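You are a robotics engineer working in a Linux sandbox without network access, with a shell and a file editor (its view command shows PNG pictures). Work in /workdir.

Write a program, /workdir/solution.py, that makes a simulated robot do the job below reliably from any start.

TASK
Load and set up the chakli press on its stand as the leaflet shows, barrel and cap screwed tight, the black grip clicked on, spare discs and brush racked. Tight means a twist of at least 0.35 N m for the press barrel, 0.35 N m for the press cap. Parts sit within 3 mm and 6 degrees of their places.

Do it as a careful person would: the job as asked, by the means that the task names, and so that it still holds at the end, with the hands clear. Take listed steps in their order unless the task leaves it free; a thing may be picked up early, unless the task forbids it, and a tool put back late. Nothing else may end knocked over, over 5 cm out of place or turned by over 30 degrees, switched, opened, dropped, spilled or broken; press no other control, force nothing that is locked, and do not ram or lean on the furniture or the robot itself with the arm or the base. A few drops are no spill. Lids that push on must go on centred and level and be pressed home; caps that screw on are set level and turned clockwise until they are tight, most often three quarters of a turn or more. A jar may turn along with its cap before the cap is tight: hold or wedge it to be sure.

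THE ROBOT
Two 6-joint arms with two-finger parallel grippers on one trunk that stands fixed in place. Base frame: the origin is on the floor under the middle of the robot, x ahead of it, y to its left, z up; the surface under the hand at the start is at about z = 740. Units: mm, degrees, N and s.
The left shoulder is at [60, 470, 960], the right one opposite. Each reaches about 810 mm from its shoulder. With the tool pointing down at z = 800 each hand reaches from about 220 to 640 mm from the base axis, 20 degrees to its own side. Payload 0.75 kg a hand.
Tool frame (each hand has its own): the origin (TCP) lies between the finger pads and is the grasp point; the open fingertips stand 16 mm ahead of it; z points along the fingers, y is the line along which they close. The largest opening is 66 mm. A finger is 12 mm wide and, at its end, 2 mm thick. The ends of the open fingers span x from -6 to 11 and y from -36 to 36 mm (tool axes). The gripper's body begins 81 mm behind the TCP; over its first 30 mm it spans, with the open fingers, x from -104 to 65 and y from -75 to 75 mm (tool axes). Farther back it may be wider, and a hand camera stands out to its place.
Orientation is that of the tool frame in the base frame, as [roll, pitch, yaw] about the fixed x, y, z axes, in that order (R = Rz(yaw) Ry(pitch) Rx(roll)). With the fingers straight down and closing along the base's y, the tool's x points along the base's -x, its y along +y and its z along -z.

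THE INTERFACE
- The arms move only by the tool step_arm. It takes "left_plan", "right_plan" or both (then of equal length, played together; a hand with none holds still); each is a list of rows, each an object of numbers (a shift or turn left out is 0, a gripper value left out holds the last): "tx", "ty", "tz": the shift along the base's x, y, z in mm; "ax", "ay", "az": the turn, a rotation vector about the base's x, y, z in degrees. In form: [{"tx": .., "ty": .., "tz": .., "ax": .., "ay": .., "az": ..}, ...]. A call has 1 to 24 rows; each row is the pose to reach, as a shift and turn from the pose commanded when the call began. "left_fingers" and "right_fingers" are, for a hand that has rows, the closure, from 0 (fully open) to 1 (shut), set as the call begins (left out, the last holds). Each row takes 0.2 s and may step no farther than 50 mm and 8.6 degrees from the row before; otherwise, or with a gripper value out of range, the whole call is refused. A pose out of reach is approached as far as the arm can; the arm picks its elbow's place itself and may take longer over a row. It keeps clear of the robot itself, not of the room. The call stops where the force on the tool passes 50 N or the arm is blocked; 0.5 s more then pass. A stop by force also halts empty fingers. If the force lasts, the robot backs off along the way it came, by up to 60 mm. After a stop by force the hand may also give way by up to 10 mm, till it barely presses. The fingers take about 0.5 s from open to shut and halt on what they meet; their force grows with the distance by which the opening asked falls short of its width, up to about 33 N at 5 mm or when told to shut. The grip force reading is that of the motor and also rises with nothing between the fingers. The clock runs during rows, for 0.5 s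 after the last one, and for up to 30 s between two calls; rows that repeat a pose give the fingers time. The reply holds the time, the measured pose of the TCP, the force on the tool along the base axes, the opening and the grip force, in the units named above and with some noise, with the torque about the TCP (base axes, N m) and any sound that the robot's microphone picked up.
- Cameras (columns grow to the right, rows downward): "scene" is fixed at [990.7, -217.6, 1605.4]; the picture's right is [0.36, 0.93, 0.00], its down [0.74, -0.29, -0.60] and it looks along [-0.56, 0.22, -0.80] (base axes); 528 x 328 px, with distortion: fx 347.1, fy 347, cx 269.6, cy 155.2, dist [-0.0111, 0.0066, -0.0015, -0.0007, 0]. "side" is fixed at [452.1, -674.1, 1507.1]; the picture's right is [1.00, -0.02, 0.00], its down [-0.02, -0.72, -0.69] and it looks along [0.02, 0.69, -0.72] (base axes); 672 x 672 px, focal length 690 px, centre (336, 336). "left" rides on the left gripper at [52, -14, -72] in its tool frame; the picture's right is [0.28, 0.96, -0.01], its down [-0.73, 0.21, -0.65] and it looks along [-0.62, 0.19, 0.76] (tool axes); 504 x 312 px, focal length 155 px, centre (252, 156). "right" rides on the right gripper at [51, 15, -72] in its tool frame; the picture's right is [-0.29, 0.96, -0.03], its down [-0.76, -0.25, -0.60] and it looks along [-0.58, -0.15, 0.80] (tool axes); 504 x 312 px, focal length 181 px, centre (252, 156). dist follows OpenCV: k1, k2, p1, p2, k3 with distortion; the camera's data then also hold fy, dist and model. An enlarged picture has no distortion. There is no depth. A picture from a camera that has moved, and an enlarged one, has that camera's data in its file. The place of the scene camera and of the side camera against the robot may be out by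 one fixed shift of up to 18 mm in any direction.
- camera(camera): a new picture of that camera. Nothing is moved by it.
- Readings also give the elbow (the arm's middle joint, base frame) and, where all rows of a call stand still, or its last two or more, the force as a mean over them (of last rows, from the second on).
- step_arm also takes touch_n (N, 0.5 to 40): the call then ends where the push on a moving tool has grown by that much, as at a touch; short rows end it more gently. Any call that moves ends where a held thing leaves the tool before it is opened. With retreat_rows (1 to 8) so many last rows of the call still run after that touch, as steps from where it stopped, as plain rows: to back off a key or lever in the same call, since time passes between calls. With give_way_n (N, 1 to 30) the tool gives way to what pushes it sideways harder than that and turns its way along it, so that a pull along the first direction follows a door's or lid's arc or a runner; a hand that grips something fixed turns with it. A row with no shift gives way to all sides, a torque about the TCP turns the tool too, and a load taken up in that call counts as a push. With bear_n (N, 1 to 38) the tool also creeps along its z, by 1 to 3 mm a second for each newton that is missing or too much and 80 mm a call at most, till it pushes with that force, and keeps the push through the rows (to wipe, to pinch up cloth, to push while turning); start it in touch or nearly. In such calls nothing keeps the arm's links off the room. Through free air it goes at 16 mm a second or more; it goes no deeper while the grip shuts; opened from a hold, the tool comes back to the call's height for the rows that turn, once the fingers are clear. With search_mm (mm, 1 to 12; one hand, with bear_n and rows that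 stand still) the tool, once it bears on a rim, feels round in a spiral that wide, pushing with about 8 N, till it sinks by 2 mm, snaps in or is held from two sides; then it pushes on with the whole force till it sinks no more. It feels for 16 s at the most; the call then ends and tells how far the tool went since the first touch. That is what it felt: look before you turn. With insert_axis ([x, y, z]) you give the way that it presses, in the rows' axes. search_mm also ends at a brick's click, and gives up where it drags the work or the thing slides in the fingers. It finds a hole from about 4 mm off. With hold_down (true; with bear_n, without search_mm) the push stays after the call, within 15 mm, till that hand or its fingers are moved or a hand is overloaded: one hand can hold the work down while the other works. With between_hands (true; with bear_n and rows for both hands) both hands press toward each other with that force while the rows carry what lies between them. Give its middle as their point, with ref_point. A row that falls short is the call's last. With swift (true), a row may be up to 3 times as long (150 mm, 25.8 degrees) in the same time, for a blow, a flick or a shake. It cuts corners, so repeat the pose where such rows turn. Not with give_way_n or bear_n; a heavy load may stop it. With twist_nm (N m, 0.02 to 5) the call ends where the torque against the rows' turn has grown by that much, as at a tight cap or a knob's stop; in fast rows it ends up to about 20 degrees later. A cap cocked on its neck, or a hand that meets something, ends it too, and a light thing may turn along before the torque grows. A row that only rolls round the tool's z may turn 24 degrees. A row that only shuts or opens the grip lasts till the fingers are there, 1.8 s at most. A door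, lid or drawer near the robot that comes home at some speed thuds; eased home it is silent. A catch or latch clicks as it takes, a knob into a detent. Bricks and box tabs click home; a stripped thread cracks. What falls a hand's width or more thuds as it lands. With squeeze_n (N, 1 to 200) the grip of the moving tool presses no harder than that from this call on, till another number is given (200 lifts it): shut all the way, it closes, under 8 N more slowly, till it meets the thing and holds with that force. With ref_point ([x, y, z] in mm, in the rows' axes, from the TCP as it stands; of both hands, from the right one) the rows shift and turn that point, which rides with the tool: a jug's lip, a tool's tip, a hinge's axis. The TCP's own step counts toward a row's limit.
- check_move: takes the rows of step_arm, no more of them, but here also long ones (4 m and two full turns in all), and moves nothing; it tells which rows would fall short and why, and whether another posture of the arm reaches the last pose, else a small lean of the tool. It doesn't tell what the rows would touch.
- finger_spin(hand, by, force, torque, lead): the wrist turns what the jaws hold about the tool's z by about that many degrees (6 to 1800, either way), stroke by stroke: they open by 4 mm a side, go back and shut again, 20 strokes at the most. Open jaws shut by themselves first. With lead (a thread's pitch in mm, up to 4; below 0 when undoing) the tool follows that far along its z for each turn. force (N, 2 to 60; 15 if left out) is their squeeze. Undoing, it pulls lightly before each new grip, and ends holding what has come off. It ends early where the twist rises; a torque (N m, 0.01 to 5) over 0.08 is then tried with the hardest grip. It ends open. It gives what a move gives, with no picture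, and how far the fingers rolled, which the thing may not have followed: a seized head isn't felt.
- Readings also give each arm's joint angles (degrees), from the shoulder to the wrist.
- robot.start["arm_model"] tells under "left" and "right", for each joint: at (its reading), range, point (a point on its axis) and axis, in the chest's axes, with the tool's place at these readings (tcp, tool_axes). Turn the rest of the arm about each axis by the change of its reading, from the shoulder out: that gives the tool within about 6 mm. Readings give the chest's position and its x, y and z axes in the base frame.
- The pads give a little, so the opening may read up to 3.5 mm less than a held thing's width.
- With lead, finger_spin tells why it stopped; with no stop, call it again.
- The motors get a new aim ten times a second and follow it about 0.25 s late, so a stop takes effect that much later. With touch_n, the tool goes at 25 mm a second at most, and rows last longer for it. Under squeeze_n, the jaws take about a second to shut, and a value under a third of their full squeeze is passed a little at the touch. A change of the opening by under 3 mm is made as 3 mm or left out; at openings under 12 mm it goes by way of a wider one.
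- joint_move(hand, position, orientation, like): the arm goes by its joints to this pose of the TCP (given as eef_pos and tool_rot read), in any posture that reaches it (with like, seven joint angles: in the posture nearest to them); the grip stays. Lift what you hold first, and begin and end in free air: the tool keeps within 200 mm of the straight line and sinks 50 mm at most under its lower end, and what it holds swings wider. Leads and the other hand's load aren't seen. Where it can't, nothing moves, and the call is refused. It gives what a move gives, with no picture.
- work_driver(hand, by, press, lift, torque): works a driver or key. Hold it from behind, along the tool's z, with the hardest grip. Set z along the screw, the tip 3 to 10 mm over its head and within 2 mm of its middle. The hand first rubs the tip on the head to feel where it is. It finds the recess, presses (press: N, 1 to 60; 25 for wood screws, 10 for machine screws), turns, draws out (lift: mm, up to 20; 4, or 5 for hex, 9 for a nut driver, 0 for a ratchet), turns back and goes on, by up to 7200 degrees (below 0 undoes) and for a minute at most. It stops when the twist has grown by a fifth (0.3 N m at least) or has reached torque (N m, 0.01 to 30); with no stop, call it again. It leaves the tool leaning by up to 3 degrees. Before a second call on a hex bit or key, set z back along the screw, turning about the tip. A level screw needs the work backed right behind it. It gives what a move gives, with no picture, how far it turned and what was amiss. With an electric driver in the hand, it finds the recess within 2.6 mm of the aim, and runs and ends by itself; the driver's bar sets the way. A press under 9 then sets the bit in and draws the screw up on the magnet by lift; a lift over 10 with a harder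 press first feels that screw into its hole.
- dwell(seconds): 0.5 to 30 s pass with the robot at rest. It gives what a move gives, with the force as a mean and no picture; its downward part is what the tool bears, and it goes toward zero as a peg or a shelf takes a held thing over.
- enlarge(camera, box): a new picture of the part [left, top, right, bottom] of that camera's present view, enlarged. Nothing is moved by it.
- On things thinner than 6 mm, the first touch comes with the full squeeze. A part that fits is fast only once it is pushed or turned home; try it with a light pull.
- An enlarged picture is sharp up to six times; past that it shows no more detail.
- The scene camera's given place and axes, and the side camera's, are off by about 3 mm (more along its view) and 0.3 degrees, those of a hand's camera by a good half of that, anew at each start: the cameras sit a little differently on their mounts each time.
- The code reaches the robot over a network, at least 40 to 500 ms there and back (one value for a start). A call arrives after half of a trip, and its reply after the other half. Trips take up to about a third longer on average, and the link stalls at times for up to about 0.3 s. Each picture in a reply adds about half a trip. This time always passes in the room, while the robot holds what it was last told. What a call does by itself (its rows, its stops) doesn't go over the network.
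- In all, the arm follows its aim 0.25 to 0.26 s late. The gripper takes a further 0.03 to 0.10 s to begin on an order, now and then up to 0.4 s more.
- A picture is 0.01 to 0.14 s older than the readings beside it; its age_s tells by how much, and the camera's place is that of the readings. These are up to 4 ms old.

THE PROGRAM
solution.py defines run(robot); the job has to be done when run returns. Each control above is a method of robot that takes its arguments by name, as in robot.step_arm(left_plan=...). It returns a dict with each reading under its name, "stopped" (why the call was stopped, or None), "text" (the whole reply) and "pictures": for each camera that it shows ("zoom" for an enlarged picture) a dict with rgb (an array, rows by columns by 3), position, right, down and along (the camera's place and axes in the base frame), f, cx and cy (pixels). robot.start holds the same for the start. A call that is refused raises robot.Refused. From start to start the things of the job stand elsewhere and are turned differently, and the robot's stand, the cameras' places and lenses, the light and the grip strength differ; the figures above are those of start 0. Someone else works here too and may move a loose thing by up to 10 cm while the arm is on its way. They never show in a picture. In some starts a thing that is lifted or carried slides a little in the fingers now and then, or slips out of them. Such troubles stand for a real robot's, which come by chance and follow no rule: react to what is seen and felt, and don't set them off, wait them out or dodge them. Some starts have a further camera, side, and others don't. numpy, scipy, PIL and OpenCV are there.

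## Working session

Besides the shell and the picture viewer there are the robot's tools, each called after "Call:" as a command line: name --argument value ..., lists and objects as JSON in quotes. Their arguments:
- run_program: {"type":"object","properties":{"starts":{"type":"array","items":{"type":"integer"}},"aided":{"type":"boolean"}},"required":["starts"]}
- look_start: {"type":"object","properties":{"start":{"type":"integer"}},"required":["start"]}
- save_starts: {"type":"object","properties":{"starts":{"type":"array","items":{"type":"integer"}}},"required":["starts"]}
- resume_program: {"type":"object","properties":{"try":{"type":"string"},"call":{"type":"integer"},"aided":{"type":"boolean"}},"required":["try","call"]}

Start 0 reads:
clock: 0.0
left_eef_pos: [349.4, 42.0, 1017.7]
left_tool_rot: [179.2, -0.7, 179.7]
left_ft_force: [-1.2, 1.4, -1.6]
left_ft_torque: [-0.04, -0.02, -0.03]
left_finger_gap: 66.1
left_grasp_force: 0.1
left_joint angles: [55.9, 35.9, 0.0, 44.6, 0.1, 100.5, 55.6]
left_elbow: [186.0, 284.0, 1168.0]
right_eef_pos: [470.4, -368.0, 982.4]
right_tool_rot: [-179.6, -0.8, -179.8]
right_ft_force: [0.8, 0.7, 0.8]
right_ft_torque: [-0.01, 0.01, 0.01]
right_finger_gap: 66.1
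right_grasp_force: 0.1
right_joint angles: [14.0, 14.1, 0.0, 86.3, -0.2, 80.5, 13.8]
right_elbow: [186.9, -438.2, 1236.1]
chest position: [0.1, -0.1, 959.7]
chest axes: [[1.0, 0.0, 0.0], [0.0, 1.0, 0.0], [0.0, 0.0, 1.0]]
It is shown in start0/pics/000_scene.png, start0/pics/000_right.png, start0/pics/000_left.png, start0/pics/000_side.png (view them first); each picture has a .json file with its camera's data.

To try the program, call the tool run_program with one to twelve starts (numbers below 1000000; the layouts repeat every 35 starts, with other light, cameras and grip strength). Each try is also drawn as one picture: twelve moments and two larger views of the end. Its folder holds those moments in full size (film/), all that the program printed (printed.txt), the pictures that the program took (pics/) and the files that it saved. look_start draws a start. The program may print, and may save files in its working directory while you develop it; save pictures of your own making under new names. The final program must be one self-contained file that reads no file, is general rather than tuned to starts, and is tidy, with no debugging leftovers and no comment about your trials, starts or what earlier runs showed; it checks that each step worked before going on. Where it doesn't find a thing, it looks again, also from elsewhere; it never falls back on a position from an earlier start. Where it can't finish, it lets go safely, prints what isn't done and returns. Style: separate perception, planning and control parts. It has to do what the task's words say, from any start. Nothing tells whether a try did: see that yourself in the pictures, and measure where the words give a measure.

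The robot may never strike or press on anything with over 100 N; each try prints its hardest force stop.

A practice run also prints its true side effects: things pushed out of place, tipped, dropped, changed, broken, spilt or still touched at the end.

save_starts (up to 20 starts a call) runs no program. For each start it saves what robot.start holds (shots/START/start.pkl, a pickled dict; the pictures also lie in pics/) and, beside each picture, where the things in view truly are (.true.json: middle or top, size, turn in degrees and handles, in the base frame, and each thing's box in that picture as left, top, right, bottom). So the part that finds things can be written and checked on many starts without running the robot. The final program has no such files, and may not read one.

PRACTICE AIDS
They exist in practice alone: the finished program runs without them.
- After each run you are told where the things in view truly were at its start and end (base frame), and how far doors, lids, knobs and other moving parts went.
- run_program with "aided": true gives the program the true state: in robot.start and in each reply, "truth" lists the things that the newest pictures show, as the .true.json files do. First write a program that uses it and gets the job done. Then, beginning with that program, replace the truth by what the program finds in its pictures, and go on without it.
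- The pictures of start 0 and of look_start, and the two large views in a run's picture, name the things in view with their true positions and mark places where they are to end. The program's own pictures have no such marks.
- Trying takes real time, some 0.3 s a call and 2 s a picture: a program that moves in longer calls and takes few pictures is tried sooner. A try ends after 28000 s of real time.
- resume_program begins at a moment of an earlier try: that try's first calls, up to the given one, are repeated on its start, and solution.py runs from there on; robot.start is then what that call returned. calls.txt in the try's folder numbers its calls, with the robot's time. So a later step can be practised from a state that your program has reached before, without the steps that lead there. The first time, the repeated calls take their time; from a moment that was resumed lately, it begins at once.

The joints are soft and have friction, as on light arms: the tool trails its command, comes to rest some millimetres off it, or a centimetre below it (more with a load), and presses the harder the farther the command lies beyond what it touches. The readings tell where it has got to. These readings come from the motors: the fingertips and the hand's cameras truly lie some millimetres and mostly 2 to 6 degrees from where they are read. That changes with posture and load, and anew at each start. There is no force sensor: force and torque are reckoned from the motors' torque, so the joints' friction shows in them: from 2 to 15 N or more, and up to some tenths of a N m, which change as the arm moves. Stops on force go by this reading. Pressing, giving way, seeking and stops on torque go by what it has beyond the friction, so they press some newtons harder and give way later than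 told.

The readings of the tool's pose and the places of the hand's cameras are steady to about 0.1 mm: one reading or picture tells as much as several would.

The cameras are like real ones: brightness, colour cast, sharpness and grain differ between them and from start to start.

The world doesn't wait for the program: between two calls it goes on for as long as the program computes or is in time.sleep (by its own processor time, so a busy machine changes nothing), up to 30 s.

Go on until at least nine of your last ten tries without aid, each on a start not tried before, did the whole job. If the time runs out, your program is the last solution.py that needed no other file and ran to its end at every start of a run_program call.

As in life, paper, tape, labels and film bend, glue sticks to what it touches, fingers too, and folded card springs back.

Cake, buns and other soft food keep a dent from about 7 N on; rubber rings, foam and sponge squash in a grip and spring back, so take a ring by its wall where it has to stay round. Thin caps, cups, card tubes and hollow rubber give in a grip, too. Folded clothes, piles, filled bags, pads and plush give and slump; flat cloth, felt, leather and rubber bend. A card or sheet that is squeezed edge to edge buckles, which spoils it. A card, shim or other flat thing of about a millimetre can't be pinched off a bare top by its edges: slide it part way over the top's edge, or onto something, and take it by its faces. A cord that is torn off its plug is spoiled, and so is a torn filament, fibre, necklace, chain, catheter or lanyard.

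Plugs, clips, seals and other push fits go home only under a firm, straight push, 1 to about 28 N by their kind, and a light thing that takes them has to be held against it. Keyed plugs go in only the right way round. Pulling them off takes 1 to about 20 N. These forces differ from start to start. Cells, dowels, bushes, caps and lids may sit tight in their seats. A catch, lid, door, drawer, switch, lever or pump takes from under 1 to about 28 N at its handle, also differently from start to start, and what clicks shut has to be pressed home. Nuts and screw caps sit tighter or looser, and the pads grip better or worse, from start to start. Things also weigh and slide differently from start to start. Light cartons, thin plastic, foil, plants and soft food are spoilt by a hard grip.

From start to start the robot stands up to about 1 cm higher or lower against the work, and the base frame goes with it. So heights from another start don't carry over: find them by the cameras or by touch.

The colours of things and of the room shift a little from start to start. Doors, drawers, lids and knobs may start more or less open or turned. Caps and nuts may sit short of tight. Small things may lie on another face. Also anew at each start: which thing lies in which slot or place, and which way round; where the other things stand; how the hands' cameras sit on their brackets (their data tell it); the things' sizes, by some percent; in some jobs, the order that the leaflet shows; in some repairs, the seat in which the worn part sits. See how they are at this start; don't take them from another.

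```bash
cd /workdir; ls -laR . | head -50; cat start0/pics/*.json; nproc; free -g; python3 -c "import cv2, scipy, numpy; print(cv2.__version__, scipy.__version__, numpy.__version__)"
```

```text
.:
total 16
drwxr-xr-x  4 agent agent 4096 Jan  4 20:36 .
drwxr-xr-x 22 root  root  4096 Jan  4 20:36 ..
drwxr-xr-x  2 agent agent 4096 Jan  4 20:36 pics
drwxr-xr-x  3 agent agent 4096 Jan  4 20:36 start0

./pics:
total 8
drwxr-xr-x 2 agent agent 4096 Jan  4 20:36 .
drwxr-xr-x 4 agent agent 4096 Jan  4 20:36 ..

./start0:
total 12
drwxr-xr-x 3 agent agent 4096 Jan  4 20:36 .
drwxr-xr-x 4 agent agent 4096 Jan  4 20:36 ..
drwxr-xr-x 2 agent agent 4096 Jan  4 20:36 pics

./start0/pics:
total 1424
drwxr-xr-x 2 agent agent   4096 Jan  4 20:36 .
drwxr-xr-x 3 agent agent   4096 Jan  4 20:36 ..
-rw-r--r-- 1 agent agent    195 Jan  1  1970 000_left.json
-rw-r--r-- 1 agent agent 220508 Jan  1  1970 000_left.png
-rw-r--r-- 1 agent agent    196 Jan  1  1970 000_right.json
-rw-r--r-- 1 agent agent 224741 Jan  1  1970 000_right.png
-rw-r--r-- 1 agent agent    276 Jan  1  1970 000_scene.json
-rw-r--r-- 1 agent agent 283887 Jan  1  1970 000_scene.png
-rw-r--r-- 1 agent agent    196 Jan  1  1970 000_side.json
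-rw-r--r-- 1 agent agent 699889 Jan  1  1970 000_side.png
{"position": [298.2, 28.6, 1089.5], "right": [-0.2801, 0.9597, 0.0236], "down": [0.7389, 0.1999, 0.6434], "along": [0.6128, 0.1977, -0.7651], "f": 155.1, "cx": 252.0, "cy": 156.0, "age_s": 0.038}{"position": [420.6, -352.5, 1054.9], "right": [0.289, 0.9572, 0.0171], "down": [0.7712, -0.2435, 0.5882], "along": [0.5672, -0.1568, -0.8086], "f": 181.3, "cx": 252.0, "cy": 156.0, "age_s": 0.05}{"position": [990.7, -217.6, 1605.4], "right": [0.3647, 0.9311, 0.0], "down": [0.7434, -0.2912, -0.6021], "along": [-0.5606, 0.2196, -0.7984], "f": 347.1, "cx": 269.6, "cy": 155.2, "fy": 347.0, "dist": [-0.0111, 0.0066, -0.0015, -0.0007, 0], "model": "radial", "age_s": 0.049}{"position": [452.1, -674.1, 1507.1], "right": [0.9997, -0.0246, 0.0], "down": [-0.0178, -0.7219, -0.6918], "along": [0.017, 0.6916, -0.7221], "f": 690.3, "cx": 336.0, "cy": 336.0, "age_s": 0.027}2
               total        used        free      shared  buff/cache   available
Mem:               3           0           3           0           0           3
Swap:              0           0           0
4.12.0 1.16.1 2.3.5
```

View /workdir/start0/pics/000_scene.png

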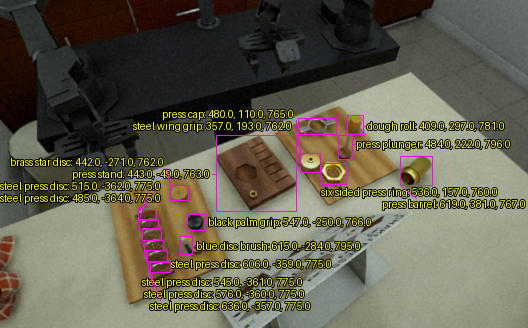

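View /workdir/start0/pics/000_side.png

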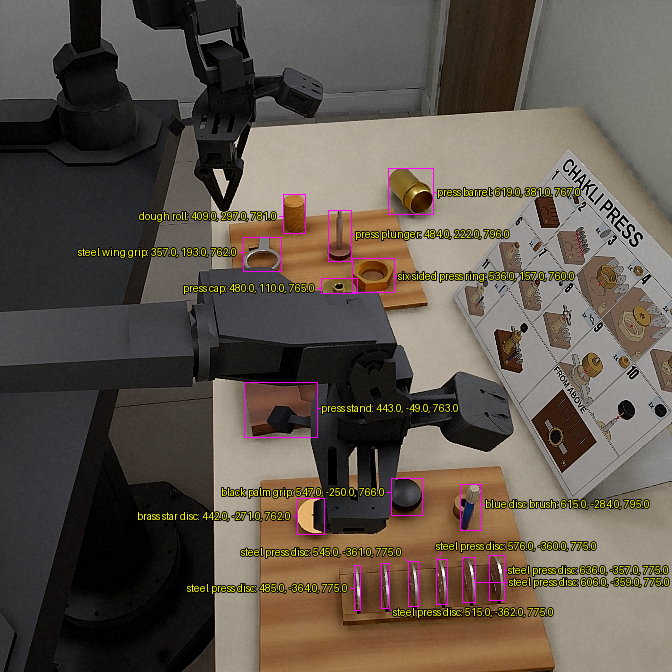

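View /workdir/start0/pics/000_left.png

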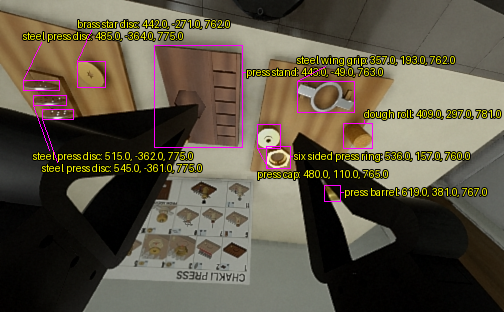

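View /workdir/start0/pics/000_right.png

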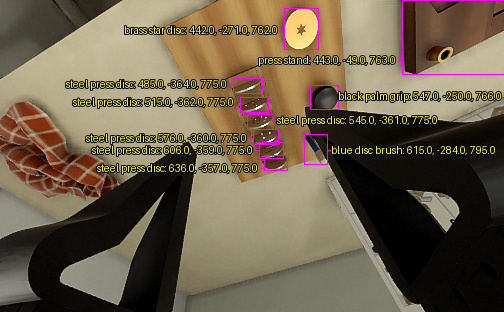

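Call:
save_starts --starts '[0,1,2,3,4,5,6,7,8,9,10,11,12,13,14,15,16,17,18,19]'

```text
shots/0: start.pkl, pics/000_scene.true.json, pics/000_right.true.json, pics/000_left.true.json, pics/000_side.true.json
shots/1: start.pkl, pics/000_scene.true.json, pics/000_right.true.json, pics/000_left.true.json, pics/000_side.true.json
shots/2: start.pkl, pics/000_scene.true.json, pics/000_right.true.json, pics/000_left.true.json, pics/000_side.true.json
shots/3: start.pkl, pics/000_scene.true.json, pics/000_right.true.json, pics/000_left.true.json, pics/000_side.true.json
shots/4: start.pkl, pics/000_scene.true.json, pics/000_right.true.json, pics/000_left.true.json, pics/000_side.true.json
shots/5: start.pkl, pics/000_scene.true.json, pics/000_right.true.json, pics/000_left.true.json, pics/000_side.true.json
shots/6: start.pkl, pics/000_scene.true.json, pics/000_right.true.json, pics/000_left.true.json, pics/000_side.true.json
shots/7: start.pkl, pics/000_scene.true.json, pics/000_right.true.json, pics/000_left.true.json, pics/000_side.true.json
shots/8: start.pkl, pics/000_scene.true.json, pics/000_right.true.json, pics/000_left.true.json, pics/000_side.true.json
shots/9: start.pkl, pics/000_scene.true.json, pics/000_right.true.json, pics/000_left.true.json, pics/000_side.true.json
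shots/10: start.pkl, pics/000_scene.true.json, pics/000_right.true.json, pics/000_left.true.json, pics/000_side.true.json
shots/11: start.pkl, pics/000_scene.true.json, pics/000_right.true.json, pics/000_left.true.json, pics/000_side.true.json
shots/12: start.pkl, pics/000_scene.true.json, pics/000_right.true.json, pics/000_left.true.json, pics/000_side.true.json
shots/13: start.pkl, pics/000_scene.true.json, pics/000_right.true.json, pics/000_left.true.json, pics/000_side.true.json
shots/14: start.pkl, pics/000_scene.true.json, pics/000_right.true.json, pics/000_left.true.json, pics/000_side.true.json
shots/15: start.pkl, pics/000_scene.true.json, pics/000_right.true.json, pics/000_left.true.json, pics/000_side.true.json
start 16: the simulator could not run this start; take another
shots/17: start.pkl, pics/000_scene.true.json, pics/000_right.true.json, pics/000_left.true.json, pics/000_side.true.json
shots/18: start.pkl, pics/000_scene.true.json, pics/000_right.true.json, pics/000_left.true.json, pics/000_side.true.json
shots/19: start.pkl, pics/000_scene.true.json, pics/000_right.true.json, pics/000_left.true.json, pics/000_side.true.json
```

```bash
cd /workdir; ls -R shots | head -40; cat shots/0/pics/*scene*.true.json; python3 -c "
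import pickle
d=pickle.load(open('shots/0/start.pkl','rb'))
for k,v in d.items():
    if k!='pictures': print(k, v)
for k,v in d['pictures'].items(): print(k, {a:(b if a!='rgb' else b.shape) for a,b in v.items()})
"; pip list 2>/dev/null; which gcc g++ cc clang
```

```text
shots:
0
1
10
11
12
13
14
15
17
18
19
2
3
4
5
6
7
8
9

shots/0:
pics
start.pkl

shots/0/pics:
000_left.json
000_left.png
000_left.true.json
000_right.json
000_right.png
000_right.true.json
000_scene.json
000_scene.png
000_scene.true.json
000_side.json
000_side.png
000_side.true.json

shots/1:
{"time_s": 0.0, "things": [{"name": "press stand", "centre": [443.0, -49.0, 763.0], "size": [202.0, 151.0, 46.0], "yaw": 11.0, "tilt": 0, "foot_top_z": [740.0, 786.0], "box": [216, 135, 296, 211]}, {"name": "steel press disc", "centre": [485.0, -364.0, 775.0], "size": [45.0, 45.0, 2.0], "yaw": 92.0, "tilt": 90, "foot_top_z": [750.0, 800.0], "box": [138, 209, 156, 220]}, {"name": "steel press disc", "centre": [515.0, -362.0, 775.0], "size": [45.0, 45.0, 2.0], "yaw": 92.0, "tilt": 90, "foot_top_z": [750.0, 800.0], "box": [139, 219, 158, 229]}, {"name": "steel press disc", "centre": [545.0, -361.0, 775.0], "size": [45.0, 45.0, 2.0], "yaw": 92.0, "tilt": 90, "foot_top_z": [750.0, 800.0], "box": [142, 228, 161, 240]}, {"name": "steel press disc", "centre": [576.0, -360.0, 775.0], "size": [45.0, 45.0, 2.0], "yaw": 92.0, "tilt": 90, "foot_top_z": [750.0, 800.0], "box": [144, 240, 163, 250]}, {"name": "steel press disc", "centre": [606.0, -359.0, 775.0], "size": [45.0, 45.0, 2.0], "yaw": 92.0, "tilt": 90, "foot_top_z": [750.0, 800.0], "box": [147, 250, 167, 261]}, {"name": "steel press disc", "centre": [636.0, -357.0, 775.0], "size": [45.0, 45.0, 2.0], "yaw": 92.0, "tilt": 90, "foot_top_z": [750.0, 800.0], "box": [150, 262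, 170, 272]}, {"name": "six sided press ring", "centre": [536.0, 157.0, 760.0], "size": [59.0, 68.0, 18.0], "yaw": 96.0, "tilt": 0, "foot_top_z": [751.0, 770.0], "box": [321, 163, 346, 184]}, {"name": "brass star disc", "centre": [442.0, -271.0, 762.0], "size": [45.0, 45.0, 2.0], "yaw": 55.0, "tilt": 0, "foot_top_z": [761.0, 764.0], "box": [170, 185, 188, 200]}, {"name": "dough roll", "centre": [409.0, 297.0, 781.0], "size": [36.0, 36.0, 59.0], "yaw": 97.0, "tilt": 0, "foot_top_z": [751.0, 810.0], "box": [347, 115, 363, 134]}, {"name": "press plunger", "centre": [484.0, 222.0, 796.0], "size": [40.0, 40.0, 89.0], "yaw": 31.0, "tilt": 0, "foot_top_z": [751.0, 840.0], "box": [338, 135, 352, 159]}, {"name": "steel wing grip", "centre": [357.0, 193.0, 762.0], "size": [125.0, 61.0, 6.0], "yaw": -91.0, "tilt": 0, "foot_top_z": [759.0, 765.0], "box": [298, 118, 336, 134]}, {"name": "blue disc brush", "centre": [615.0, -284.0, 795.0], "size": [14.0, 14.0, 86.0], "yaw": 88.0, "tilt": 0, "foot_top_z": [752.0, 838.0], "box": [180, 236, 192, 254]}, {"name": "press barrel", "centre": [619.0, 381.0, 767.0], "size": [57.0, 57.0, 89.0], "yaw": 29.0, "tilt": 86, "foot_top_z": [727.0, 807.0], "box": [400, 156, 432, 185]}, {"name": "press cap", "centre": [480.0, 110.0, 765.0], "size": [57.0, 57.0, 28.0], "yaw": 47.0, "tilt": 0, "foot_top_z": [751.0, 780.0], "box": [300, 153, 320, 172]}, {"name": "black palm grip", "centre": [547.0, -250.0, 766.0], "size": [42.0, 42.0, 27.0], "yaw": 60.0, "tilt": 0, "foot_top_z": [752.0, 779.0], "box": [187, 214, 204, 230]}]}stopped None
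text clock: 0.0
left_eef_pos: [349.4, 42.0, 1017.7]
left_tool_rot: [179.2, -0.7, 179.7]
left_ft_force: [-1.2, 1.4, -1.6]
left_ft_torque: [-0.04, -0.02, -0.03]
left_finger_gap: 66.1
left_grasp_force: 0.1
left_joint angles: [55.9, 35.9, 0.0, 44.6, 0.1, 100.5, 55.6]
left_elbow: [186.0, 284.0, 1168.0]
right_eef_pos: [470.4, -368.0, 982.4]
right_tool_rot: [-179.6, -0.8, -179.8]
right_ft_force: [0.8, 0.7, 0.8]
right_ft_torque: [-0.01, 0.01, 0.01]
right_finger_gap: 66.1
right_grasp_force: 0.1
right_joint angles: [14.0, 14.1, 0.0, 86.3, -0.2, 80.5, 13.8]
right_elbow: [186.9, -438.2, 1236.1]
chest position: [0.1, -0.1, 959.7]
chest axes: [[1.0, 0.0, 0.0], [0.0, 1.0, 0.0], [0.0, 0.0, 1.0]]
clock 0.0
left_eef_pos [349.4, 42.0, 1017.7]
left_tool_rot [179.2, -0.7, 179.7]
left_ft_force [-1.2, 1.4, -1.6]
left_ft_torque [-0.04, -0.02, -0.03]
left_finger_gap 66.1
left_grasp_force 0.1
left_joint angles [55.9, 35.9, 0.0, 44.6, 0.1, 100.5, 55.6]
left_elbow [186.0, 284.0, 1168.0]
right_eef_pos [470.4, -368.0, 982.4]
right_tool_rot [-179.6, -0.8, -179.8]
right_ft_force [0.8, 0.7, 0.8]
right_ft_torque [-0.01, 0.01, 0.01]
right_finger_gap 66.1
right_grasp_force 0.1
right_joint angles [14.0, 14.1, 0.0, 86.3, -0.2, 80.5, 13.8]
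right_elbow [186.9, -438.2, 1236.1]
chest position [0.1, -0.1, 959.7]
chest axes [[1.0, 0.0, 0.0], [0.0, 1.0, 0.0], [0.0, 0.0, 1.0]]
arm_model {'left': {'at': [55.9, 35.93, 0.0, 44.61, 0.13, 100.51, 55.58], 'range': [[-175.0, 175.0], [-104.0, 70.0], [0.0, 0.0], [2.0, 178.0], [-175.0, 175.0], [-105.0, 126.0], [-175.0, 175.0]], 'point': [[60.0, 470.0, -48.0], [60.0, 470.0, 0.0], [60.0, 470.0, 0.0], [185.7, 284.3, 208.0], [296.3, 121.0, 240.9], [351.7, 39.3, 257.3], [350.4, 40.7, 152.6]], 'axis': [[0.0, 0.0, -1.0], [0.828, 0.5607, 0.0], [0.0, 0.0, 0.0], [0.828, 0.5607, 0.0], [-0.553, 0.8168, -0.1644], [0.8282, 0.5604, -0.0023], [0.0122, -0.0139, 0.9998]], 'slides': [False, False, False, False, False, False, False], 'tcp': [349.3, 42.0, 57.6], 'tool_axes': [[-0.9999, 0.0051, 0.0114], [0.0052, 0.9999, 0.0138], [-0.0114, 0.0139, -0.9998]]}, 'right': {'at': [14.04, 14.11, 0.0, 86.31, -0.19, 80.49, 13.8], 'range': [[-175.0, 175.0], [-104.0, 70.0], [0.0, 0.0], [2.0, 178.0], [-175.0, 175.0], [-105.0, 126.0], [-175.0, 175.0]], 'point': [[60.0, -470.0, -48.1], [60.0, -470.0, 0.0], [60.0, -470.0, 0.0], [187.0, -438.3, 276.4], [377.8, -390.5, 240.2], [473.2, -366.7, 222.1], [471.7, -367.4, 117.4]], 'axis': [[0.0, 0.0, 1.0], [-0.2426, 0.9701, 0.0], [0.0, 0.0, 0.0], [-0.2426, 0.9701, 0.0], [0.9541, 0.2386, -0.1809], [-0.2431, 0.97, -0.0032], [-0.0147, -0.007, -0.9999]], 'slides': [False, False, False, False, False, False, False], 'tcp': [470.4, -368.1, 22.4], 'tool_axes': [[-0.9999, -0.0039, 0.014], [-0.004, 1.0, -0.007], [-0.0139, -0.007, -0.9999]]}}
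scene {'position': array([ 990.7, -217.6, 1605.4]), 'right': array([0.3647, 0.9311, 0.    ]), 'down': array([ 0.7434, -0.2912, -0.6021]), 'along': array([-0.5606,  0.2196, -0.7984]), 'f': 347.1, 'cx': 269.6, 'cy': 155.2, 'fy': 347.0, 'dist': array([-0.0111,  0.0066, -0.0015, -0.0007,  0.    ]), 'model': 'radial', 'age_s': 0.049, 'rgb': (328, 528, 3)}
right {'position': array([ 420.6, -352.5, 1054.9]), 'right': array([0.289 , 0.9572, 0.0171]), 'down': array([ 0.7712, -0.2435,  0.5882]), 'along': array([ 0.5672, -0.1568, -0.8086]), 'f': 181.3, 'cx': 252.0, 'cy': 156.0, 'age_s': 0.05, 'rgb': (312, 504, 3)}
left {'position': array([ 298.2,   28.6, 1089.5]), 'right': array([-0.2801,  0.9597,  0.0236]), 'down': array([0.7389, 0.1999, 0.6434]), 'along': array([ 0.6128,  0.1977, -0.7651]), 'f': 155.1, 'cx': 252.0, 'cy': 156.0, 'age_s': 0.038, 'rgb': (312, 504, 3)}
side {'position': array([ 452.1, -674.1, 1507.1]), 'right': array([ 0.9997, -0.0246,  0.    ]), 'down': array([-0.0178, -0.7219, -0.6918]), 'along': array([ 0.017 ,  0.6916, -0.7221]), 'f': 690.3, 'cx': 336.0, 'cy': 336.0, 'age_s': 0.027, 'rgb': (672, 672, 3)}which: no gcc in (/usr/local/sbin:/usr/local/bin:/usr/sbin:/usr/bin:/sbin:/bin)
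which: no g++ in (/usr/local/sbin:/usr/local/bin:/usr/sbin:/usr/bin:/sbin:/bin)
which: no cc in (/usr/local/sbin:/usr/local/bin:/usr/sbin:/usr/bin:/sbin:/bin)
which: no clang in (/usr/local/sbin:/usr/local/bin:/usr/sbin:/usr/bin:/sbin:/bin)
```

Call:
save_starts --starts '[20,21,22,23,24,25,26,27,28,29,30,31,32,33,34,51,35,36,37,38]'

```text
shots/20: start.pkl, pics/000_scene.true.json, pics/000_right.true.json, pics/000_left.true.json, pics/000_side.true.json
shots/21: start.pkl, pics/000_scene.true.json, pics/000_right.true.json, pics/000_left.true.json, pics/000_side.true.json
shots/22: start.pkl, pics/000_scene.true.json, pics/000_right.true.json, pics/000_left.true.json, pics/000_side.true.json
shots/23: start.pkl, pics/000_scene.true.json, pics/000_right.true.json, pics/000_left.true.json, pics/000_side.true.json
shots/24: start.pkl, pics/000_scene.true.json, pics/000_right.true.json, pics/000_left.true.json, pics/000_side.true.json
shots/25: start.pkl, pics/000_scene.true.json, pics/000_right.true.json, pics/000_left.true.json, pics/000_side.true.json
shots/26: start.pkl, pics/000_scene.true.json, pics/000_right.true.json, pics/000_left.true.json, pics/000_side.true.json
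shots/27: start.pkl, pics/000_scene.true.json, pics/000_right.true.json, pics/000_left.true.json, pics/000_side.true.json
shots/28: start.pkl, pics/000_scene.true.json, pics/000_right.true.json, pics/000_left.true.json, pics/000_side.true.json
shots/29: start.pkl, pics/000_scene.true.json, pics/000_right.true.json, pics/000_left.true.json, pics/000_side.true.json
shots/30: start.pkl, pics/000_scene.true.json, pics/000_right.true.json, pics/000_left.true.json, pics/000_side.true.json
shots/31: start.pkl, pics/000_scene.true.json, pics/000_right.true.json, pics/000_left.true.json, pics/000_side.true.json
shots/32: start.pkl, pics/000_scene.true.json, pics/000_right.true.json, pics/000_left.true.json, pics/000_side.true.json
shots/33: start.pkl, pics/000_scene.true.json, pics/000_right.true.json, pics/000_left.true.json, pics/000_side.true.json
shots/34: start.pkl, pics/000_scene.true.json, pics/000_right.true.json, pics/000_left.true.json, pics/000_side.true.json
start 51: the simulator could not run this start; take another
shots/35: start.pkl, pics/000_scene.true.json, pics/000_right.true.json, pics/000_left.true.json, pics/000_side.true.json
shots/36: start.pkl, pics/000_scene.true.json, pics/000_right.true.json, pics/000_left.true.json, pics/000_side.true.json
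shots/37: start.pkl, pics/000_scene.true.json, pics/000_right.true.json, pics/000_left.true.json, pics/000_side.true.json
shots/38: start.pkl, pics/000_scene.true.json, pics/000_right.true.json, pics/000_left.true.json, pics/000_side.true.json
```

```bash
cd /workdir; cat > tru.py <<'E'
import json,glob,sys,pickle,os
import numpy as np
def load(s):
    out={}
    for f in sorted(glob.glob(f'shots/{s}/pics/*.true.json')):
        for t in json.load(open(f))['things']:
            out[(t['name'],tuple(t['centre']))]=t
    return list(out.values())
if __name__=='__main__':
    S=sorted(int(x) for x in os.listdir('shots'))
    names=sorted({t['name'] for s in S for t in load(s)})
    print(names)
    for n in sys.argv[1:]:
        print(n)
        for s in S:
            for t in load(s):
                if t['name']==n: print(s,*[int(v) for v in t['centre']],'|',*[int(v) for v in t['size']],'|',t['yaw'],t['tilt'],t['foot_top_z'])
E
python3 tru.py 'press stand' 'press barrel'; python3 -c "
import pickle,os
for s in sorted(int(x) for x in os.listdir('shots')):
    d=pickle.load(open(f'shots/{s}/start.pkl','rb'))
    p=d['pictures']
    print(s,d['left_eef_pos'],d['right_eef_pos'],[(k,v['position'].round().tolist() if k in('scene','side') else '',v['f'],v['rgb'].shape[:2]) for k,v in p.items()])
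"
```

```text
['black palm grip', 'blue disc brush', 'brass star disc', 'dough roll', 'press barrel', 'press cap', 'press plunger', 'press stand', 'six sided press ring', 'steel press disc', 'steel wing grip']
press stand
0 443 -49 763 | 202 151 46 | 11.0 0 [740.0, 786.0]
1 453 -44 768 | 208 156 48 | 162.0 0 [745.0, 792.0]
2 503 11 772 | 197 148 45 | -75.0 0 [749.0, 795.0]
3 385 -17 760 | 201 151 46 | 145.0 0 [737.0, 783.0]
4 505 -22 772 | 192 144 44 | 87.0 0 [750.0, 794.0]
5 441 119 769 | 201 151 46 | -5.0 0 [746.0, 792.0]
6 453 -16 770 | 202 152 47 | 174.0 0 [747.0, 793.0]
7 449 -83 769 | 192 144 44 | -69.0 0 [747.0, 791.0]
8 430 -9 760 | 208 156 48 | 97.0 0 [736.0, 784.0]
9 503 5 760 | 203 152 47 | -88.0 0 [736.0, 783.0]
10 455 82 765 | 193 144 44 | -103.0 0 [743.0, 787.0]
11 460 -78 772 | 195 146 45 | -95.0 0 [750.0, 795.0]
12 391 -2 764 | 193 144 44 | -15.0 0 [742.0, 787.0]
13 421 -86 755 | 193 145 44 | -7.0 0 [733.0, 777.0]
14 510 1 771 | 196 147 45 | -83.0 0 [748.0, 794.0]
15 555 -115 756 | 208 156 48 | -1.0 0 [732.0, 780.0]
17 448 -31 766 | 198 149 46 | 104.0 0 [744.0, 789.0]
18 479 46 771 | 208 156 48 | 160.0 0 [747.0, 794.0]
19 455 -23 770 | 208 156 48 | 4.0 0 [747.0, 794.0]
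20 502 -1 762 | 206 155 47 | -101.0 0 [738.0, 785.0]
21 498 115 769 | 192 144 44 | -102.0 0 [747.0, 791.0]
22 412 -26 756 | 189 142 44 | -44.0 0 [734.0, 778.0]
23 525 -94 769 | 205 153 47 | -174.0 0 [746.0, 793.0]
24 466 -42 764 | 189 141 43 | -11.0 0 [742.0, 785.0]
25 559 -128 756 | 204 153 47 | -92.0 0 [732.0, 779.0]
26 420 21 757 | 204 153 47 | -92.0 0 [734.0, 781.0]
27 405 -21 758 | 188 141 43 | 176.0 0 [736.0, 780.0]
28 411 -86 767 | 193 145 44 | 55.0 0 [745.0, 789.0]
29 404 16 766 | 189 142 44 | 32.0 0 [744.0, 788.0]
30 420 96 763 | 186 139 43 | -137.0 0 [741.0, 784.0]
31 424 -123 762 | 208 156 48 | -2.0 0 [738.0, 786.0]
32 455 1 760 | 212 159 49 | -97.0 0 [736.0, 785.0]
33 377 43 761 | 202 151 46 | -4.0 0 [738.0, 784.0]
34 516 7 772 | 207 155 48 | -2.0 0 [748.0, 796.0]
35 443 -49 763 | 202 151 46 | 11.0 0 [740.0, 786.0]
36 453 -44 768 | 208 156 48 | 162.0 0 [745.0, 792.0]
37 503 11 772 | 197 148 45 | -75.0 0 [749.0, 795.0]
38 385 -17 760 | 201 151 46 | 145.0 0 [737.0, 783.0]
press barrel
0 619 381 767 | 57 57 89 | 29.0 86 [727.0, 807.0]
1 568 298 785 | 58 58 91 | 152.0 86 [753.0, 817.0]
2 551 358 788 | 55 55 87 | 67.0 86 [758.0, 818.0]
3 548 356 773 | 56 56 89 | 30.0 90 [745.0, 801.0]
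4 523 358 786 | 54 54 84 | 83.0 84 [755.0, 817.0]
5 511 481 784 | 56 56 89 | 169.0 86 [753.0, 815.0]
6 591 293 782 | 57 57 89 | -39.0 74 [740.0, 823.0]
7 476 232 784 | 54 54 84 | -6.0 86 [755.0, 814.0]
8 511 281 775 | 58 58 91 | -171.0 86 [743.0, 807.0]
9 594 359 770 | 57 57 89 | -23.0 77 [732.0, 808.0]
10 447 403 781 | 54 54 85 | 15.0 86 [752.0, 811.0]
11 560 283 787 | 55 55 86 | 8.0 85 [756.0, 818.0]
12 482 381 780 | 54 54 85 | -129.0 86 [742.0, 818.0]
13 512 190 771 | 54 54 85 | -26.0 86 [741.0, 800.0]
14 616 337 787 | 55 55 86 | -68.0 86 [757.0, 817.0]
15 574 311 772 | 58 58 91 | 94.0 86 [740.0, 804.0]
17 504 329 781 | 56 56 87 | 119.0 84 [749.0, 814.0]
18 579 421 786 | 58 58 91 | 176.0 86 [754.0, 818.0]
19 511 308 786 | 58 58 91 | 18.0 86 [754.0, 818.0]
20 564 405 773 | 58 58 91 | 49.0 75 [729.0, 817.0]
21 560 404 785 | 54 54 85 | 109.0 86 [756.0, 815.0]
22 590 370 766 | 53 53 83 | 41.0 76 [726.0, 806.0]
23 631 282 782 | 57 57 90 | 51.0 80 [743.0, 820.0]
24 512 353 777 | 53 53 83 | 85.0 83 [746.0, 808.0]
25 598 280 772 | 57 57 90 | 14.0 86 [740.0, 803.0]
26 349 411 767 | 57 57 90 | 17.0 101 [722.0, 812.0]
27 522 285 773 | 53 53 83 | 81.0 86 [744.0, 802.0]
28 577 321 778 | 54 54 85 | 62.0 76 [741.0, 814.0]
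29 445 382 778 | 53 53 83 | 80.0 81 [746.0, 811.0]
30 518 371 777 | 52 52 82 | 109.0 86 [749.0, 806.0]
31 514 275 777 | 58 58 91 | -14.0 86 [745.0, 809.0]
32 517 341 776 | 59 59 93 | 7.0 86 [743.0, 808.0]
33 588 404 773 | 56 56 89 | 78.0 105 [734.0, 812.0]
34 394 145 788 | 58 58 91 | 177.0 86 [756.0, 819.0]
35 631 366 767 | 57 57 89 | 26.0 86 [724.0, 809.0]
36 568 298 785 | 58 58 91 | 152.0 86 [753.0, 817.0]
37 552 359 788 | 55 55 87 | 67.0 86 [758.0, 818.0]
38 548 356 773 | 56 56 89 | 30.0 90 [745.0, 801.0]
0 [349.4, 42.0, 1017.7] [470.4, -368.0, 982.4] [('scene', [991.0, -218.0, 1605.0], 347.1, (328, 528)), ('right', '', 181.3, (312, 504)), ('left', '', 155.1, (312, 504)), ('side', [452.0, -674.0, 1507.0], 690.3, (672, 672))]
1 [350.9, 18.5, 963.0] [348.0, -274.2, 1090.5] [('scene', [858.0, 597.0, 1395.0], 384.7, (328, 528)), ('right', '', 153.1, (312, 504)), ('left', '', 153.7, (312, 504)), ('side', [10.0, 678.0, 1867.0], 923.2, (672, 672))]
2 [338.6, 98.6, 1010.6] [359.8, -211.0, 1021.3] [('scene', [796.0, -595.0, 1450.0], 375.8, (328, 528)), ('right', '', 191.9, (312, 504)), ('left', '', 168.3, (312, 504)), ('side', [170.0, -762.0, 1839.0], 923.2, (672, 672))]
3 [350.4, 22.3, 953.8] [352.8, -346.3, 1021.1] [('scene', [745.0, 416.0, 1621.0], 338.0, (328, 528)), ('right', '', 167.4, (312, 504)), ('left', '', 182.2, (312, 504)), ('side', [-20.0, 892.0, 2222.0], 923.2, (672, 672))]
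4 [350.0, 36.3, 1016.7] [441.5, -338.1, 1024.7] [('scene', [-353.0, 680.0, 2194.0], 436.0, (328, 528)), ('right', '', 165.6, (312, 504)), ('left', '', 188.0, (312, 504)), ('side', [383.0, 725.0, 1474.0], 715.0, (672, 672))]
5 [307.6, 175.0, 1081.4] [372.6, -185.7, 992.3] [('scene', [230.0, 884.0, 1407.0], 370.0, (328, 528)), ('right', '', 157.4, (312, 504)), ('left', '', 191.8, (312, 504)), ('side', [900.0, 471.0, 1570.0], 629.5, (672, 672))]
6 [346.8, 62.7, 1020.0] [348.4, -276.8, 1030.9] [('scene', [1031.0, 16.0, 1522.0], 410.4, (328, 528)), ('right', '', 189.1, (312, 504)), ('left', '', 186.7, (312, 504)), ('side', [121.0, -711.0, 1407.0], 672.1, (672, 672))]
7 [350.8, 27.0, 963.6] [318.8, -322.6, 1089.5] [('scene', [776.0, -472.0, 1620.0], 333.8, (328, 528)), ('right', '', 189.7, (312, 504)), ('left', '', 164.4, (312, 504)), ('side', [-397.0, 698.0, 2165.0], 923.2, (672, 672))]
8 [335.2, 108.7, 1001.0] [347.2, -232.1, 1085.2] [('scene', [241.0, 713.0, 1446.0], 361.8, (328, 528)), ('right', '', 169.5, (312, 504)), ('left', '', 162.5, (312, 504)), ('side', [892.0, 373.0, 1596.0], 605.1, (672, 672))]
9 [339.5, 94.2, 996.4] [412.0, -318.0, 1052.1] [('scene', [-88.0, 770.0, 2225.0], 431.7, (328, 528)), ('right', '', 180.7, (312, 504)), ('left', '', 183.4, (312, 504)), ('side', [931.0, -58.0, 1614.0], 613.0, (672, 672))]
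10 [334.7, 110.0, 983.8] [316.8, -155.2, 1066.7] [('scene', [912.0, 971.0, 1706.0], 423.2, (328, 528)), ('right', '', 174.2, (312, 504)), ('left', '', 166.4, (312, 504)), ('side', [85.0, 386.0, 1762.0], 651.6, (672, 672))]
11 [286.1, -25.7, 966.4] [305.3, -387.2, 1044.0] [('scene', [585.0, 659.0, 1359.0], 333.2, (328, 528)), ('right', '', 181.3, (312, 504)), ('left', '', 186.2, (312, 504)), ('side', [152.0, -592.0, 1591.0], 614.3, (672, 672))]
12 [344.9, 68.4, 960.3] [382.5, -228.0, 1008.1] [('scene', [738.0, 560.0, 1552.0], 306.8, (328, 528)), ('right', '', 172.9, (312, 504)), ('left', '', 177.9, (312, 504)), ('side', [230.0, -686.0, 1352.0], 728.9, (672, 672))]
13 [287.2, -7.5, 1038.1] [342.3, -418.0, 1031.9] [('scene', [789.0, -638.0, 1421.0], 353.3, (328, 528)), ('right', '', 153.4, (312, 504)), ('left', '', 153.7, (312, 504)), ('side', [195.0, 619.0, 1421.0], 679.6, (672, 672))]
14 [324.4, 138.1, 1029.5] [455.2, -308.7, 1005.8] [('scene', [-205.0, -276.0, 1417.0], 409.6, (328, 528)), ('right', '', 175.6, (312, 504)), ('left', '', 177.8, (312, 504)), ('side', [-764.0, -574.0, 1819.0], 923.2, (672, 672))]
15 [351.0, 14.9, 978.7] [331.7, -330.4, 1055.3] [('scene', [211.0, -629.0, 1586.0], 331.9, (328, 528)), ('right', '', 165.7, (312, 504)), ('left', '', 182.3, (312, 504)), ('side', [1049.0, -9.0, 1586.0], 618.0, (672, 672))]
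17 [341.2, 88.6, 1035.8] [427.1, -369.6, 1022.5] [('scene', [586.0, 715.0, 1394.0], 341.6, (328, 528)), ('right', '', 171.5, (312, 504)), ('left', '', 179.2, (312, 504)), ('side', [164.0, 30.0, 1748.0], 553.5, (672, 672))]
18 [330.7, 121.7, 1012.6] [366.6, -198.7, 1030.0] [('scene', [195.0, 729.0, 1406.0], 334.9, (328, 528)), ('right', '', 171.2, (312, 504)), ('left', '', 166.5, (312, 504)), ('side', [680.0, -403.0, 1589.0], 660.3, (672, 672))]
19 [348.1, 48.8, 988.3] [384.3, -320.1, 1025.6] [('scene', [833.0, -353.0, 1624.0], 323.1, (328, 528)), ('right', '', 191.9, (312, 504)), ('left', '', 155.2, (312, 504)), ('side', [-4.0, -405.0, 1625.0], 612.0, (672, 672))]
20 [282.8, 55.3, 1045.8] [389.0, -282.3, 999.3] [('scene', [347.0, 718.0, 1465.0], 318.1, (328, 528)), ('right', '', 168.1, (312, 504)), ('left', '', 168.9, (312, 504)), ('side', [1006.0, 391.0, 1465.0], 664.8, (672, 672))]
21 [273.8, 92.6, 1051.8] [270.3, -100.4, 1072.4] [('scene', [905.0, 461.0, 1508.0], 373.3, (328, 528)), ('right', '', 188.2, (312, 504)), ('left', '', 176.8, (312, 504)), ('side', [340.0, -498.0, 1508.0], 697.3, (672, 672))]
22 [283.5, 51.8, 1066.6] [430.3, -312.8, 1040.8] [('scene', [744.0, -518.0, 1533.0], 304.0, (328, 528)), ('right', '', 186.3, (312, 504)), ('left', '', 165.1, (312, 504)), ('side', [-146.0, -716.0, 2259.0], 923.2, (672, 672))]
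23 [288.1, 2.7, 1032.9] [331.5, -372.2, 1035.4] [('scene', [22.0, -750.0, 1828.0], 440.3, (328, 528)), ('right', '', 194.3, (312, 504)), ('left', '', 158.0, (312, 504)), ('side', [832.0, -566.0, 1524.0], 653.4, (672, 672))]
24 [281.5, 64.2, 1074.8] [344.5, -290.8, 1035.3] [('scene', [999.0, -62.0, 1607.0], 393.0, (328, 528)), ('right', '', 173.0, (312, 504)), ('left', '', 160.1, (312, 504)), ('side', [149.0, -473.0, 1607.0], 664.7, (672, 672))]
25 [351.6, 2.2, 975.1] [396.9, -401.5, 1033.1] [('scene', [471.0, 441.0, 1611.0], 282.5, (328, 528)), ('right', '', 182.5, (312, 504)), ('left', '', 182.6, (312, 504)), ('side', [1011.0, -31.0, 1611.0], 629.1, (672, 672))]
26 [339.2, 95.6, 989.6] [387.4, -253.8, 1026.5] [('scene', [692.0, 597.0, 1554.0], 378.2, (328, 528)), ('right', '', 156.8, (312, 504)), ('left', '', 160.8, (312, 504)), ('side', [124.0, 174.0, 1745.0], 717.4, (672, 672))]
27 [349.5, 42.7, 1014.2] [386.0, -266.1, 995.5] [('scene', [42.0, -647.0, 1883.0], 436.0, (328, 528)), ('right', '', 166.4, (312, 504)), ('left', '', 171.7, (312, 504)), ('side', [727.0, 547.0, 1514.0], 609.6, (672, 672))]
28 [286.0, -22.6, 962.4] [368.5, -427.9, 997.8] [('scene', [1006.0, 386.0, 1419.0], 403.0, (328, 528)), ('right', '', 191.9, (312, 504)), ('left', '', 159.2, (312, 504)), ('side', [-92.0, -807.0, 1722.0], 923.2, (672, 672))]
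29 [348.2, 50.3, 1008.3] [450.5, -359.4, 985.8] [('scene', [400.0, 748.0, 1438.0], 313.3, (328, 528)), ('right', '', 158.9, (312, 504)), ('left', '', 175.1, (312, 504)), ('side', [953.0, 39.0, 1636.0], 590.9, (672, 672))]
30 [338.0, 101.4, 1045.2] [307.7, -172.2, 1084.2] [('scene', [102.0, 802.0, 1383.0], 406.8, (328, 528)), ('right', '', 174.2, (312, 504)), ('left', '', 173.8, (312, 504)), ('side', [-608.0, 1066.0, 1770.0], 923.2, (672, 672))]
31 [286.7, -20.2, 980.2] [323.2, -425.1, 1080.9] [('scene', [-98.0, -435.0, 1564.0], 419.0, (328, 528)), ('right', '', 153.6, (312, 504)), ('left', '', 176.5, (312, 504)), ('side', [623.0, 574.0, 1426.0], 648.6, (672, 672))]
32 [280.8, 65.2, 1069.5] [461.3, -355.3, 1003.9] [('scene', [219.0, 941.0, 1685.0], 431.7, (328, 528)), ('right', '', 187.8, (312, 504)), ('left', '', 185.1, (312, 504)), ('side', [-136.0, -344.0, 1464.0], 531.5, (672, 672))]
33 [349.0, 40.3, 955.8] [360.3, -266.5, 994.3] [('scene', [977.0, 516.0, 1383.0], 359.6, (328, 528)), ('right', '', 161.5, (312, 504)), ('left', '', 177.0, (312, 504)), ('side', [254.0, -680.0, 1383.0], 696.0, (672, 672))]
34 [346.3, 63.0, 966.8] [391.7, -325.0, 1041.2] [('scene', [867.0, 584.0, 1460.0], 386.7, (328, 528)), ('right', '', 179.0, (312, 504)), ('left', '', 191.4, (312, 504)), ('side', [346.0, -749.0, 1405.0], 763.2, (672, 672))]
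35 [346.9, 56.6, 958.3] [377.9, -353.2, 1080.4] [('scene', [407.0, -604.0, 1578.0], 336.3, (328, 528)), ('right', '', 157.7, (312, 504)), ('left', '', 187.6, (312, 504)), ('side', [962.0, 430.0, 1514.0], 655.9, (672, 672))]
36 [346.3, 65.9, 1031.6] [339.9, -242.1, 1095.4] [('scene', [875.0, -525.0, 1464.0], 366.0, (328, 528)), ('right', '', 175.2, (312, 504)), ('left', '', 178.4, (312, 504)), ('side', [175.0, 715.0, 1896.0], 923.2, (672, 672))]
37 [347.9, 56.4, 1018.6] [360.7, -209.8, 1047.3] [('scene', [754.0, 576.0, 1666.0], 351.4, (328, 528)), ('right', '', 172.9, (312, 504)), ('left', '', 179.5, (312, 504)), ('side', [356.0, -469.0, 1665.0], 675.7, (672, 672))]
38 [351.2, 10.0, 995.9] [407.0, -405.7, 1007.9] [('scene', [-168.0, -404.0, 1443.0], 436.0, (328, 528)), ('right', '', 189.7, (312, 504)), ('left', '', 183.7, (312, 504)), ('side', [183.0, 964.0, 1649.0], 923.2, (672, 672))]
```

```bash
cd /workdir; cat > solution.py <<'E'
import numpy as np
def run(robot):
    r=robot.enlarge(camera='side', box=[450,140,672,500])
    r=robot.enlarge(camera='side', box=[480,170,600,290])
    r=robot.enlarge(camera='side', box=[560,220,672,350])
    r=robot.enlarge(camera='side', box=[450,260,570,390])
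    r=robot.enlarge(camera='side', box=[550,330,672,450])
    r=robot.enlarge(camera='side', box=[510,370,630,490])
    r=robot.enlarge(camera='side', box=[230,160,450,310])
    r=robot.enlarge(camera='side', box=[280,460,520,640])
    print(r)
E
mkdir -p v; python3 -c "
from PIL import Image
import os
S=[s for s in range(35) if s!=16]
for k in range(3):
    im=Image.new('RGB',(500*4,500*3))
    for i,s in enumerate(S[k*12:k*12+12]):
        im.paste(Image.open(f'shots/{s}/pics/000_side.png').resize((500,500)),(500*(i%4),500*(i//4)))
    im.save(f'v/side{k}.jpg',quality=90)
"
```

```text
(no output)
```

Call:
run_program --starts '[0]' --aided true

```text
start 0: the program ran to its end; ended at 1 s after 8 calls; force stops 0; side effects: none; picture: runs/003_start0/film.png
truly, at the start (base frame, mm): press stand middle [443.0, -49.0, 763.0], turned 11.0 degrees; steel press disc middle [485.0, -364.0, 775.0], turned 92.0 degrees; steel press disc middle [515.0, -362.0, 775.0], turned 92.0 degrees; steel press disc middle [545.0, -361.0, 775.0], turned 92.0 degrees; steel press disc middle [576.0, -360.0, 775.0], turned 92.0 degrees; steel press disc middle [606.0, -359.0, 775.0], turned 92.0 degrees; steel press disc middle [636.0, -357.0, 775.0], turned 92.0 degrees; six sided press ring middle [536.0, 157.0, 760.0], turned 96.0 degrees; brass star disc middle [442.0, -271.0, 762.0], turned 55.0 degrees; dough roll middle [409.0, 297.0, 781.0], turned 97.0 degrees; press plunger middle [484.0, 222.0, 796.0], turned 31.0 degrees; steel wing grip middle [357.0, 193.0, 762.0], turned -91.0 degrees; blue disc brush middle [615.0, -284.0, 795.0], turned 88.0 degrees; press barrel middle [619.0, 381.0, 767.0], turned 29.0 degrees; press cap middle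 [480.0, 110.0, 765.0], turned 47.0 degrees; black palm grip middle [547.0, -250.0, 766.0], turned 60.0 degrees
truly, at the end (base frame, mm): press stand middle [443.0, -49.0, 763.0], turned 11.0 degrees; steel press disc middle [485.0, -364.0, 775.0], turned 92.0 degrees; steel press disc middle [515.0, -362.0, 775.0], turned 92.0 degrees; steel press disc middle [545.0, -361.0, 775.0], turned 92.0 degrees; steel press disc middle [576.0, -360.0, 775.0], turned 92.0 degrees; steel press disc middle [606.0, -359.0, 775.0], turned 92.0 degrees; steel press disc middle [636.0, -357.0, 775.0], turned 92.0 degrees; six sided press ring middle [536.0, 157.0, 760.0], turned 96.0 degrees; brass star disc middle [442.0, -271.0, 762.0], turned 55.0 degrees; dough roll middle [409.0, 297.0, 781.0], turned 97.0 degrees; press plunger middle [484.0, 222.0, 796.0], turned 31.0 degrees; steel wing grip middle [357.0, 193.0, 762.0], turned -91.0 degrees; blue disc brush middle [615.0, -284.0, 795.0], turned 88.0 degrees; press barrel middle [619.0, 381.0, 767.0], turned 29.0 degrees; press cap middle [480.0, 110.0, 765.0], turned 47.0 degrees; black palm grip middle [547.0, -250.0, 766.0], turned 60.0 degrees
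'yaw': 96.0, 'tilt': 0, 'foot_top_z': [751.0, 770.0]}, {'name': 'brass star disc', 'centre': [442.0, -271.0, 762.0], 'size': [45.0, 45.0, 2.0], 'yaw': 55.0, 'tilt': 0, 'foot_top_z': [761.0, 764.0]}, {'name': 'dough roll', 'centre': [409.0, 297.0, 781.0], 'size': [36.0, 36.0, 59.0], 'yaw': 97.0, 'tilt': 0, 'foot_top_z': [751.0, 810.0]}, {'name': 'press plunger', 'centre': [484.0, 222.0, 796.0], 'size': [40.0, 40.0, 89.0], 'yaw': 31.0, 'tilt': 0, 'foot_top_z': [751.0, 840.0]}, {'name': 'steel wing grip', 'centre': [357.0, 193.0, 762.0], 'size': [125.0, 61.0, 6.0], 'yaw': -91.0, 'tilt': 0, 'foot_top_z': [759.0, 765.0]}, {'name': 'blue disc brush', 'centre': [615.0, -284.0, 795.0], 'size': [14.0, 14.0, 86.0], 'yaw': 88.0, 'tilt': 0, 'foot_top_z': [752.0, 838.0]}, {'name': 'press barrel', 'centre': [619.0, 381.0, 767.0], 'size': [57.0, 57.0, 89.0], 'yaw': 29.0, 'tilt': 86, 'foot_top_z': [727.0, 807.0]}, {'name': 'press cap', 'centre': [480.0, 110.0, 765.0], 'size': [57.0, 57.0, 28.0], 'yaw': 47.0, 'tilt': 0, 'foot_top_z': [751.0, 780.0]}, {'name': 'black palm grip', 'centre': [547.0, -250.0, 766.0], 'size': [42.0, 42.0, 27.0], 'yaw': 60.0, 'tilt': 0, 'foot_top_z': [752.0, 779.0]}], 'pictures': {'zoom': {'position': array([ 452.1, -674.1, 1507.1]), 'right': array([ 0.9997, -0.0246,  0.    ]), 'down': array([-0.0178, -0.7219, -0.6918]), 'along': array([ 0.017 ,  0.6916, -0.7221]), 'f': 1932.8, 'cx': 156.8, 'cy': -263.2, 'age_s': 0.042, 'rgb': array([[[ 23,  23,  19],
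        [ 22,  23,  20],
        [ 18,  19,  18],
        ...,
        [157, 164, 143],
        [153, 160, 141],
        [150, 156, 136]],

       [[ 19,  19,  16],
        [ 20,  20,  17],
        [ 19,  18,  16],
        ...,
        [156, 163, 143],
        [155, 161, 142],
        [151, 159, 139]],

       [[ 18,  19,  15],
        [ 19,  18,  13],
        [ 21,  20,  16],
        ...,
        [157, 165, 144],
        [157, 163, 142],
        [153, 160, 141]],

       ...,

       [[150, 125,  75],
        [146, 121,  71],
        [146, 121,  70],
        ...,
        [121,  87,  39],
        [118,  87,  37],
        [119,  87,  38]],

       [[148, 120,  71],
        [146, 119,  69],
        [145, 118,  70],
        ...,
        [113,  80,  31],
        [112,  81,  33],
        [110,  79,  30]],

       [[147, 121,  71],
        [145, 121,  69],
        [149, 123,  72],
        ...,
        [106,  74,  24],
        [107,  74,  26],
        [105,  74,  26]]], shape=(672, 672, 3), dtype=uint8)}}}
```

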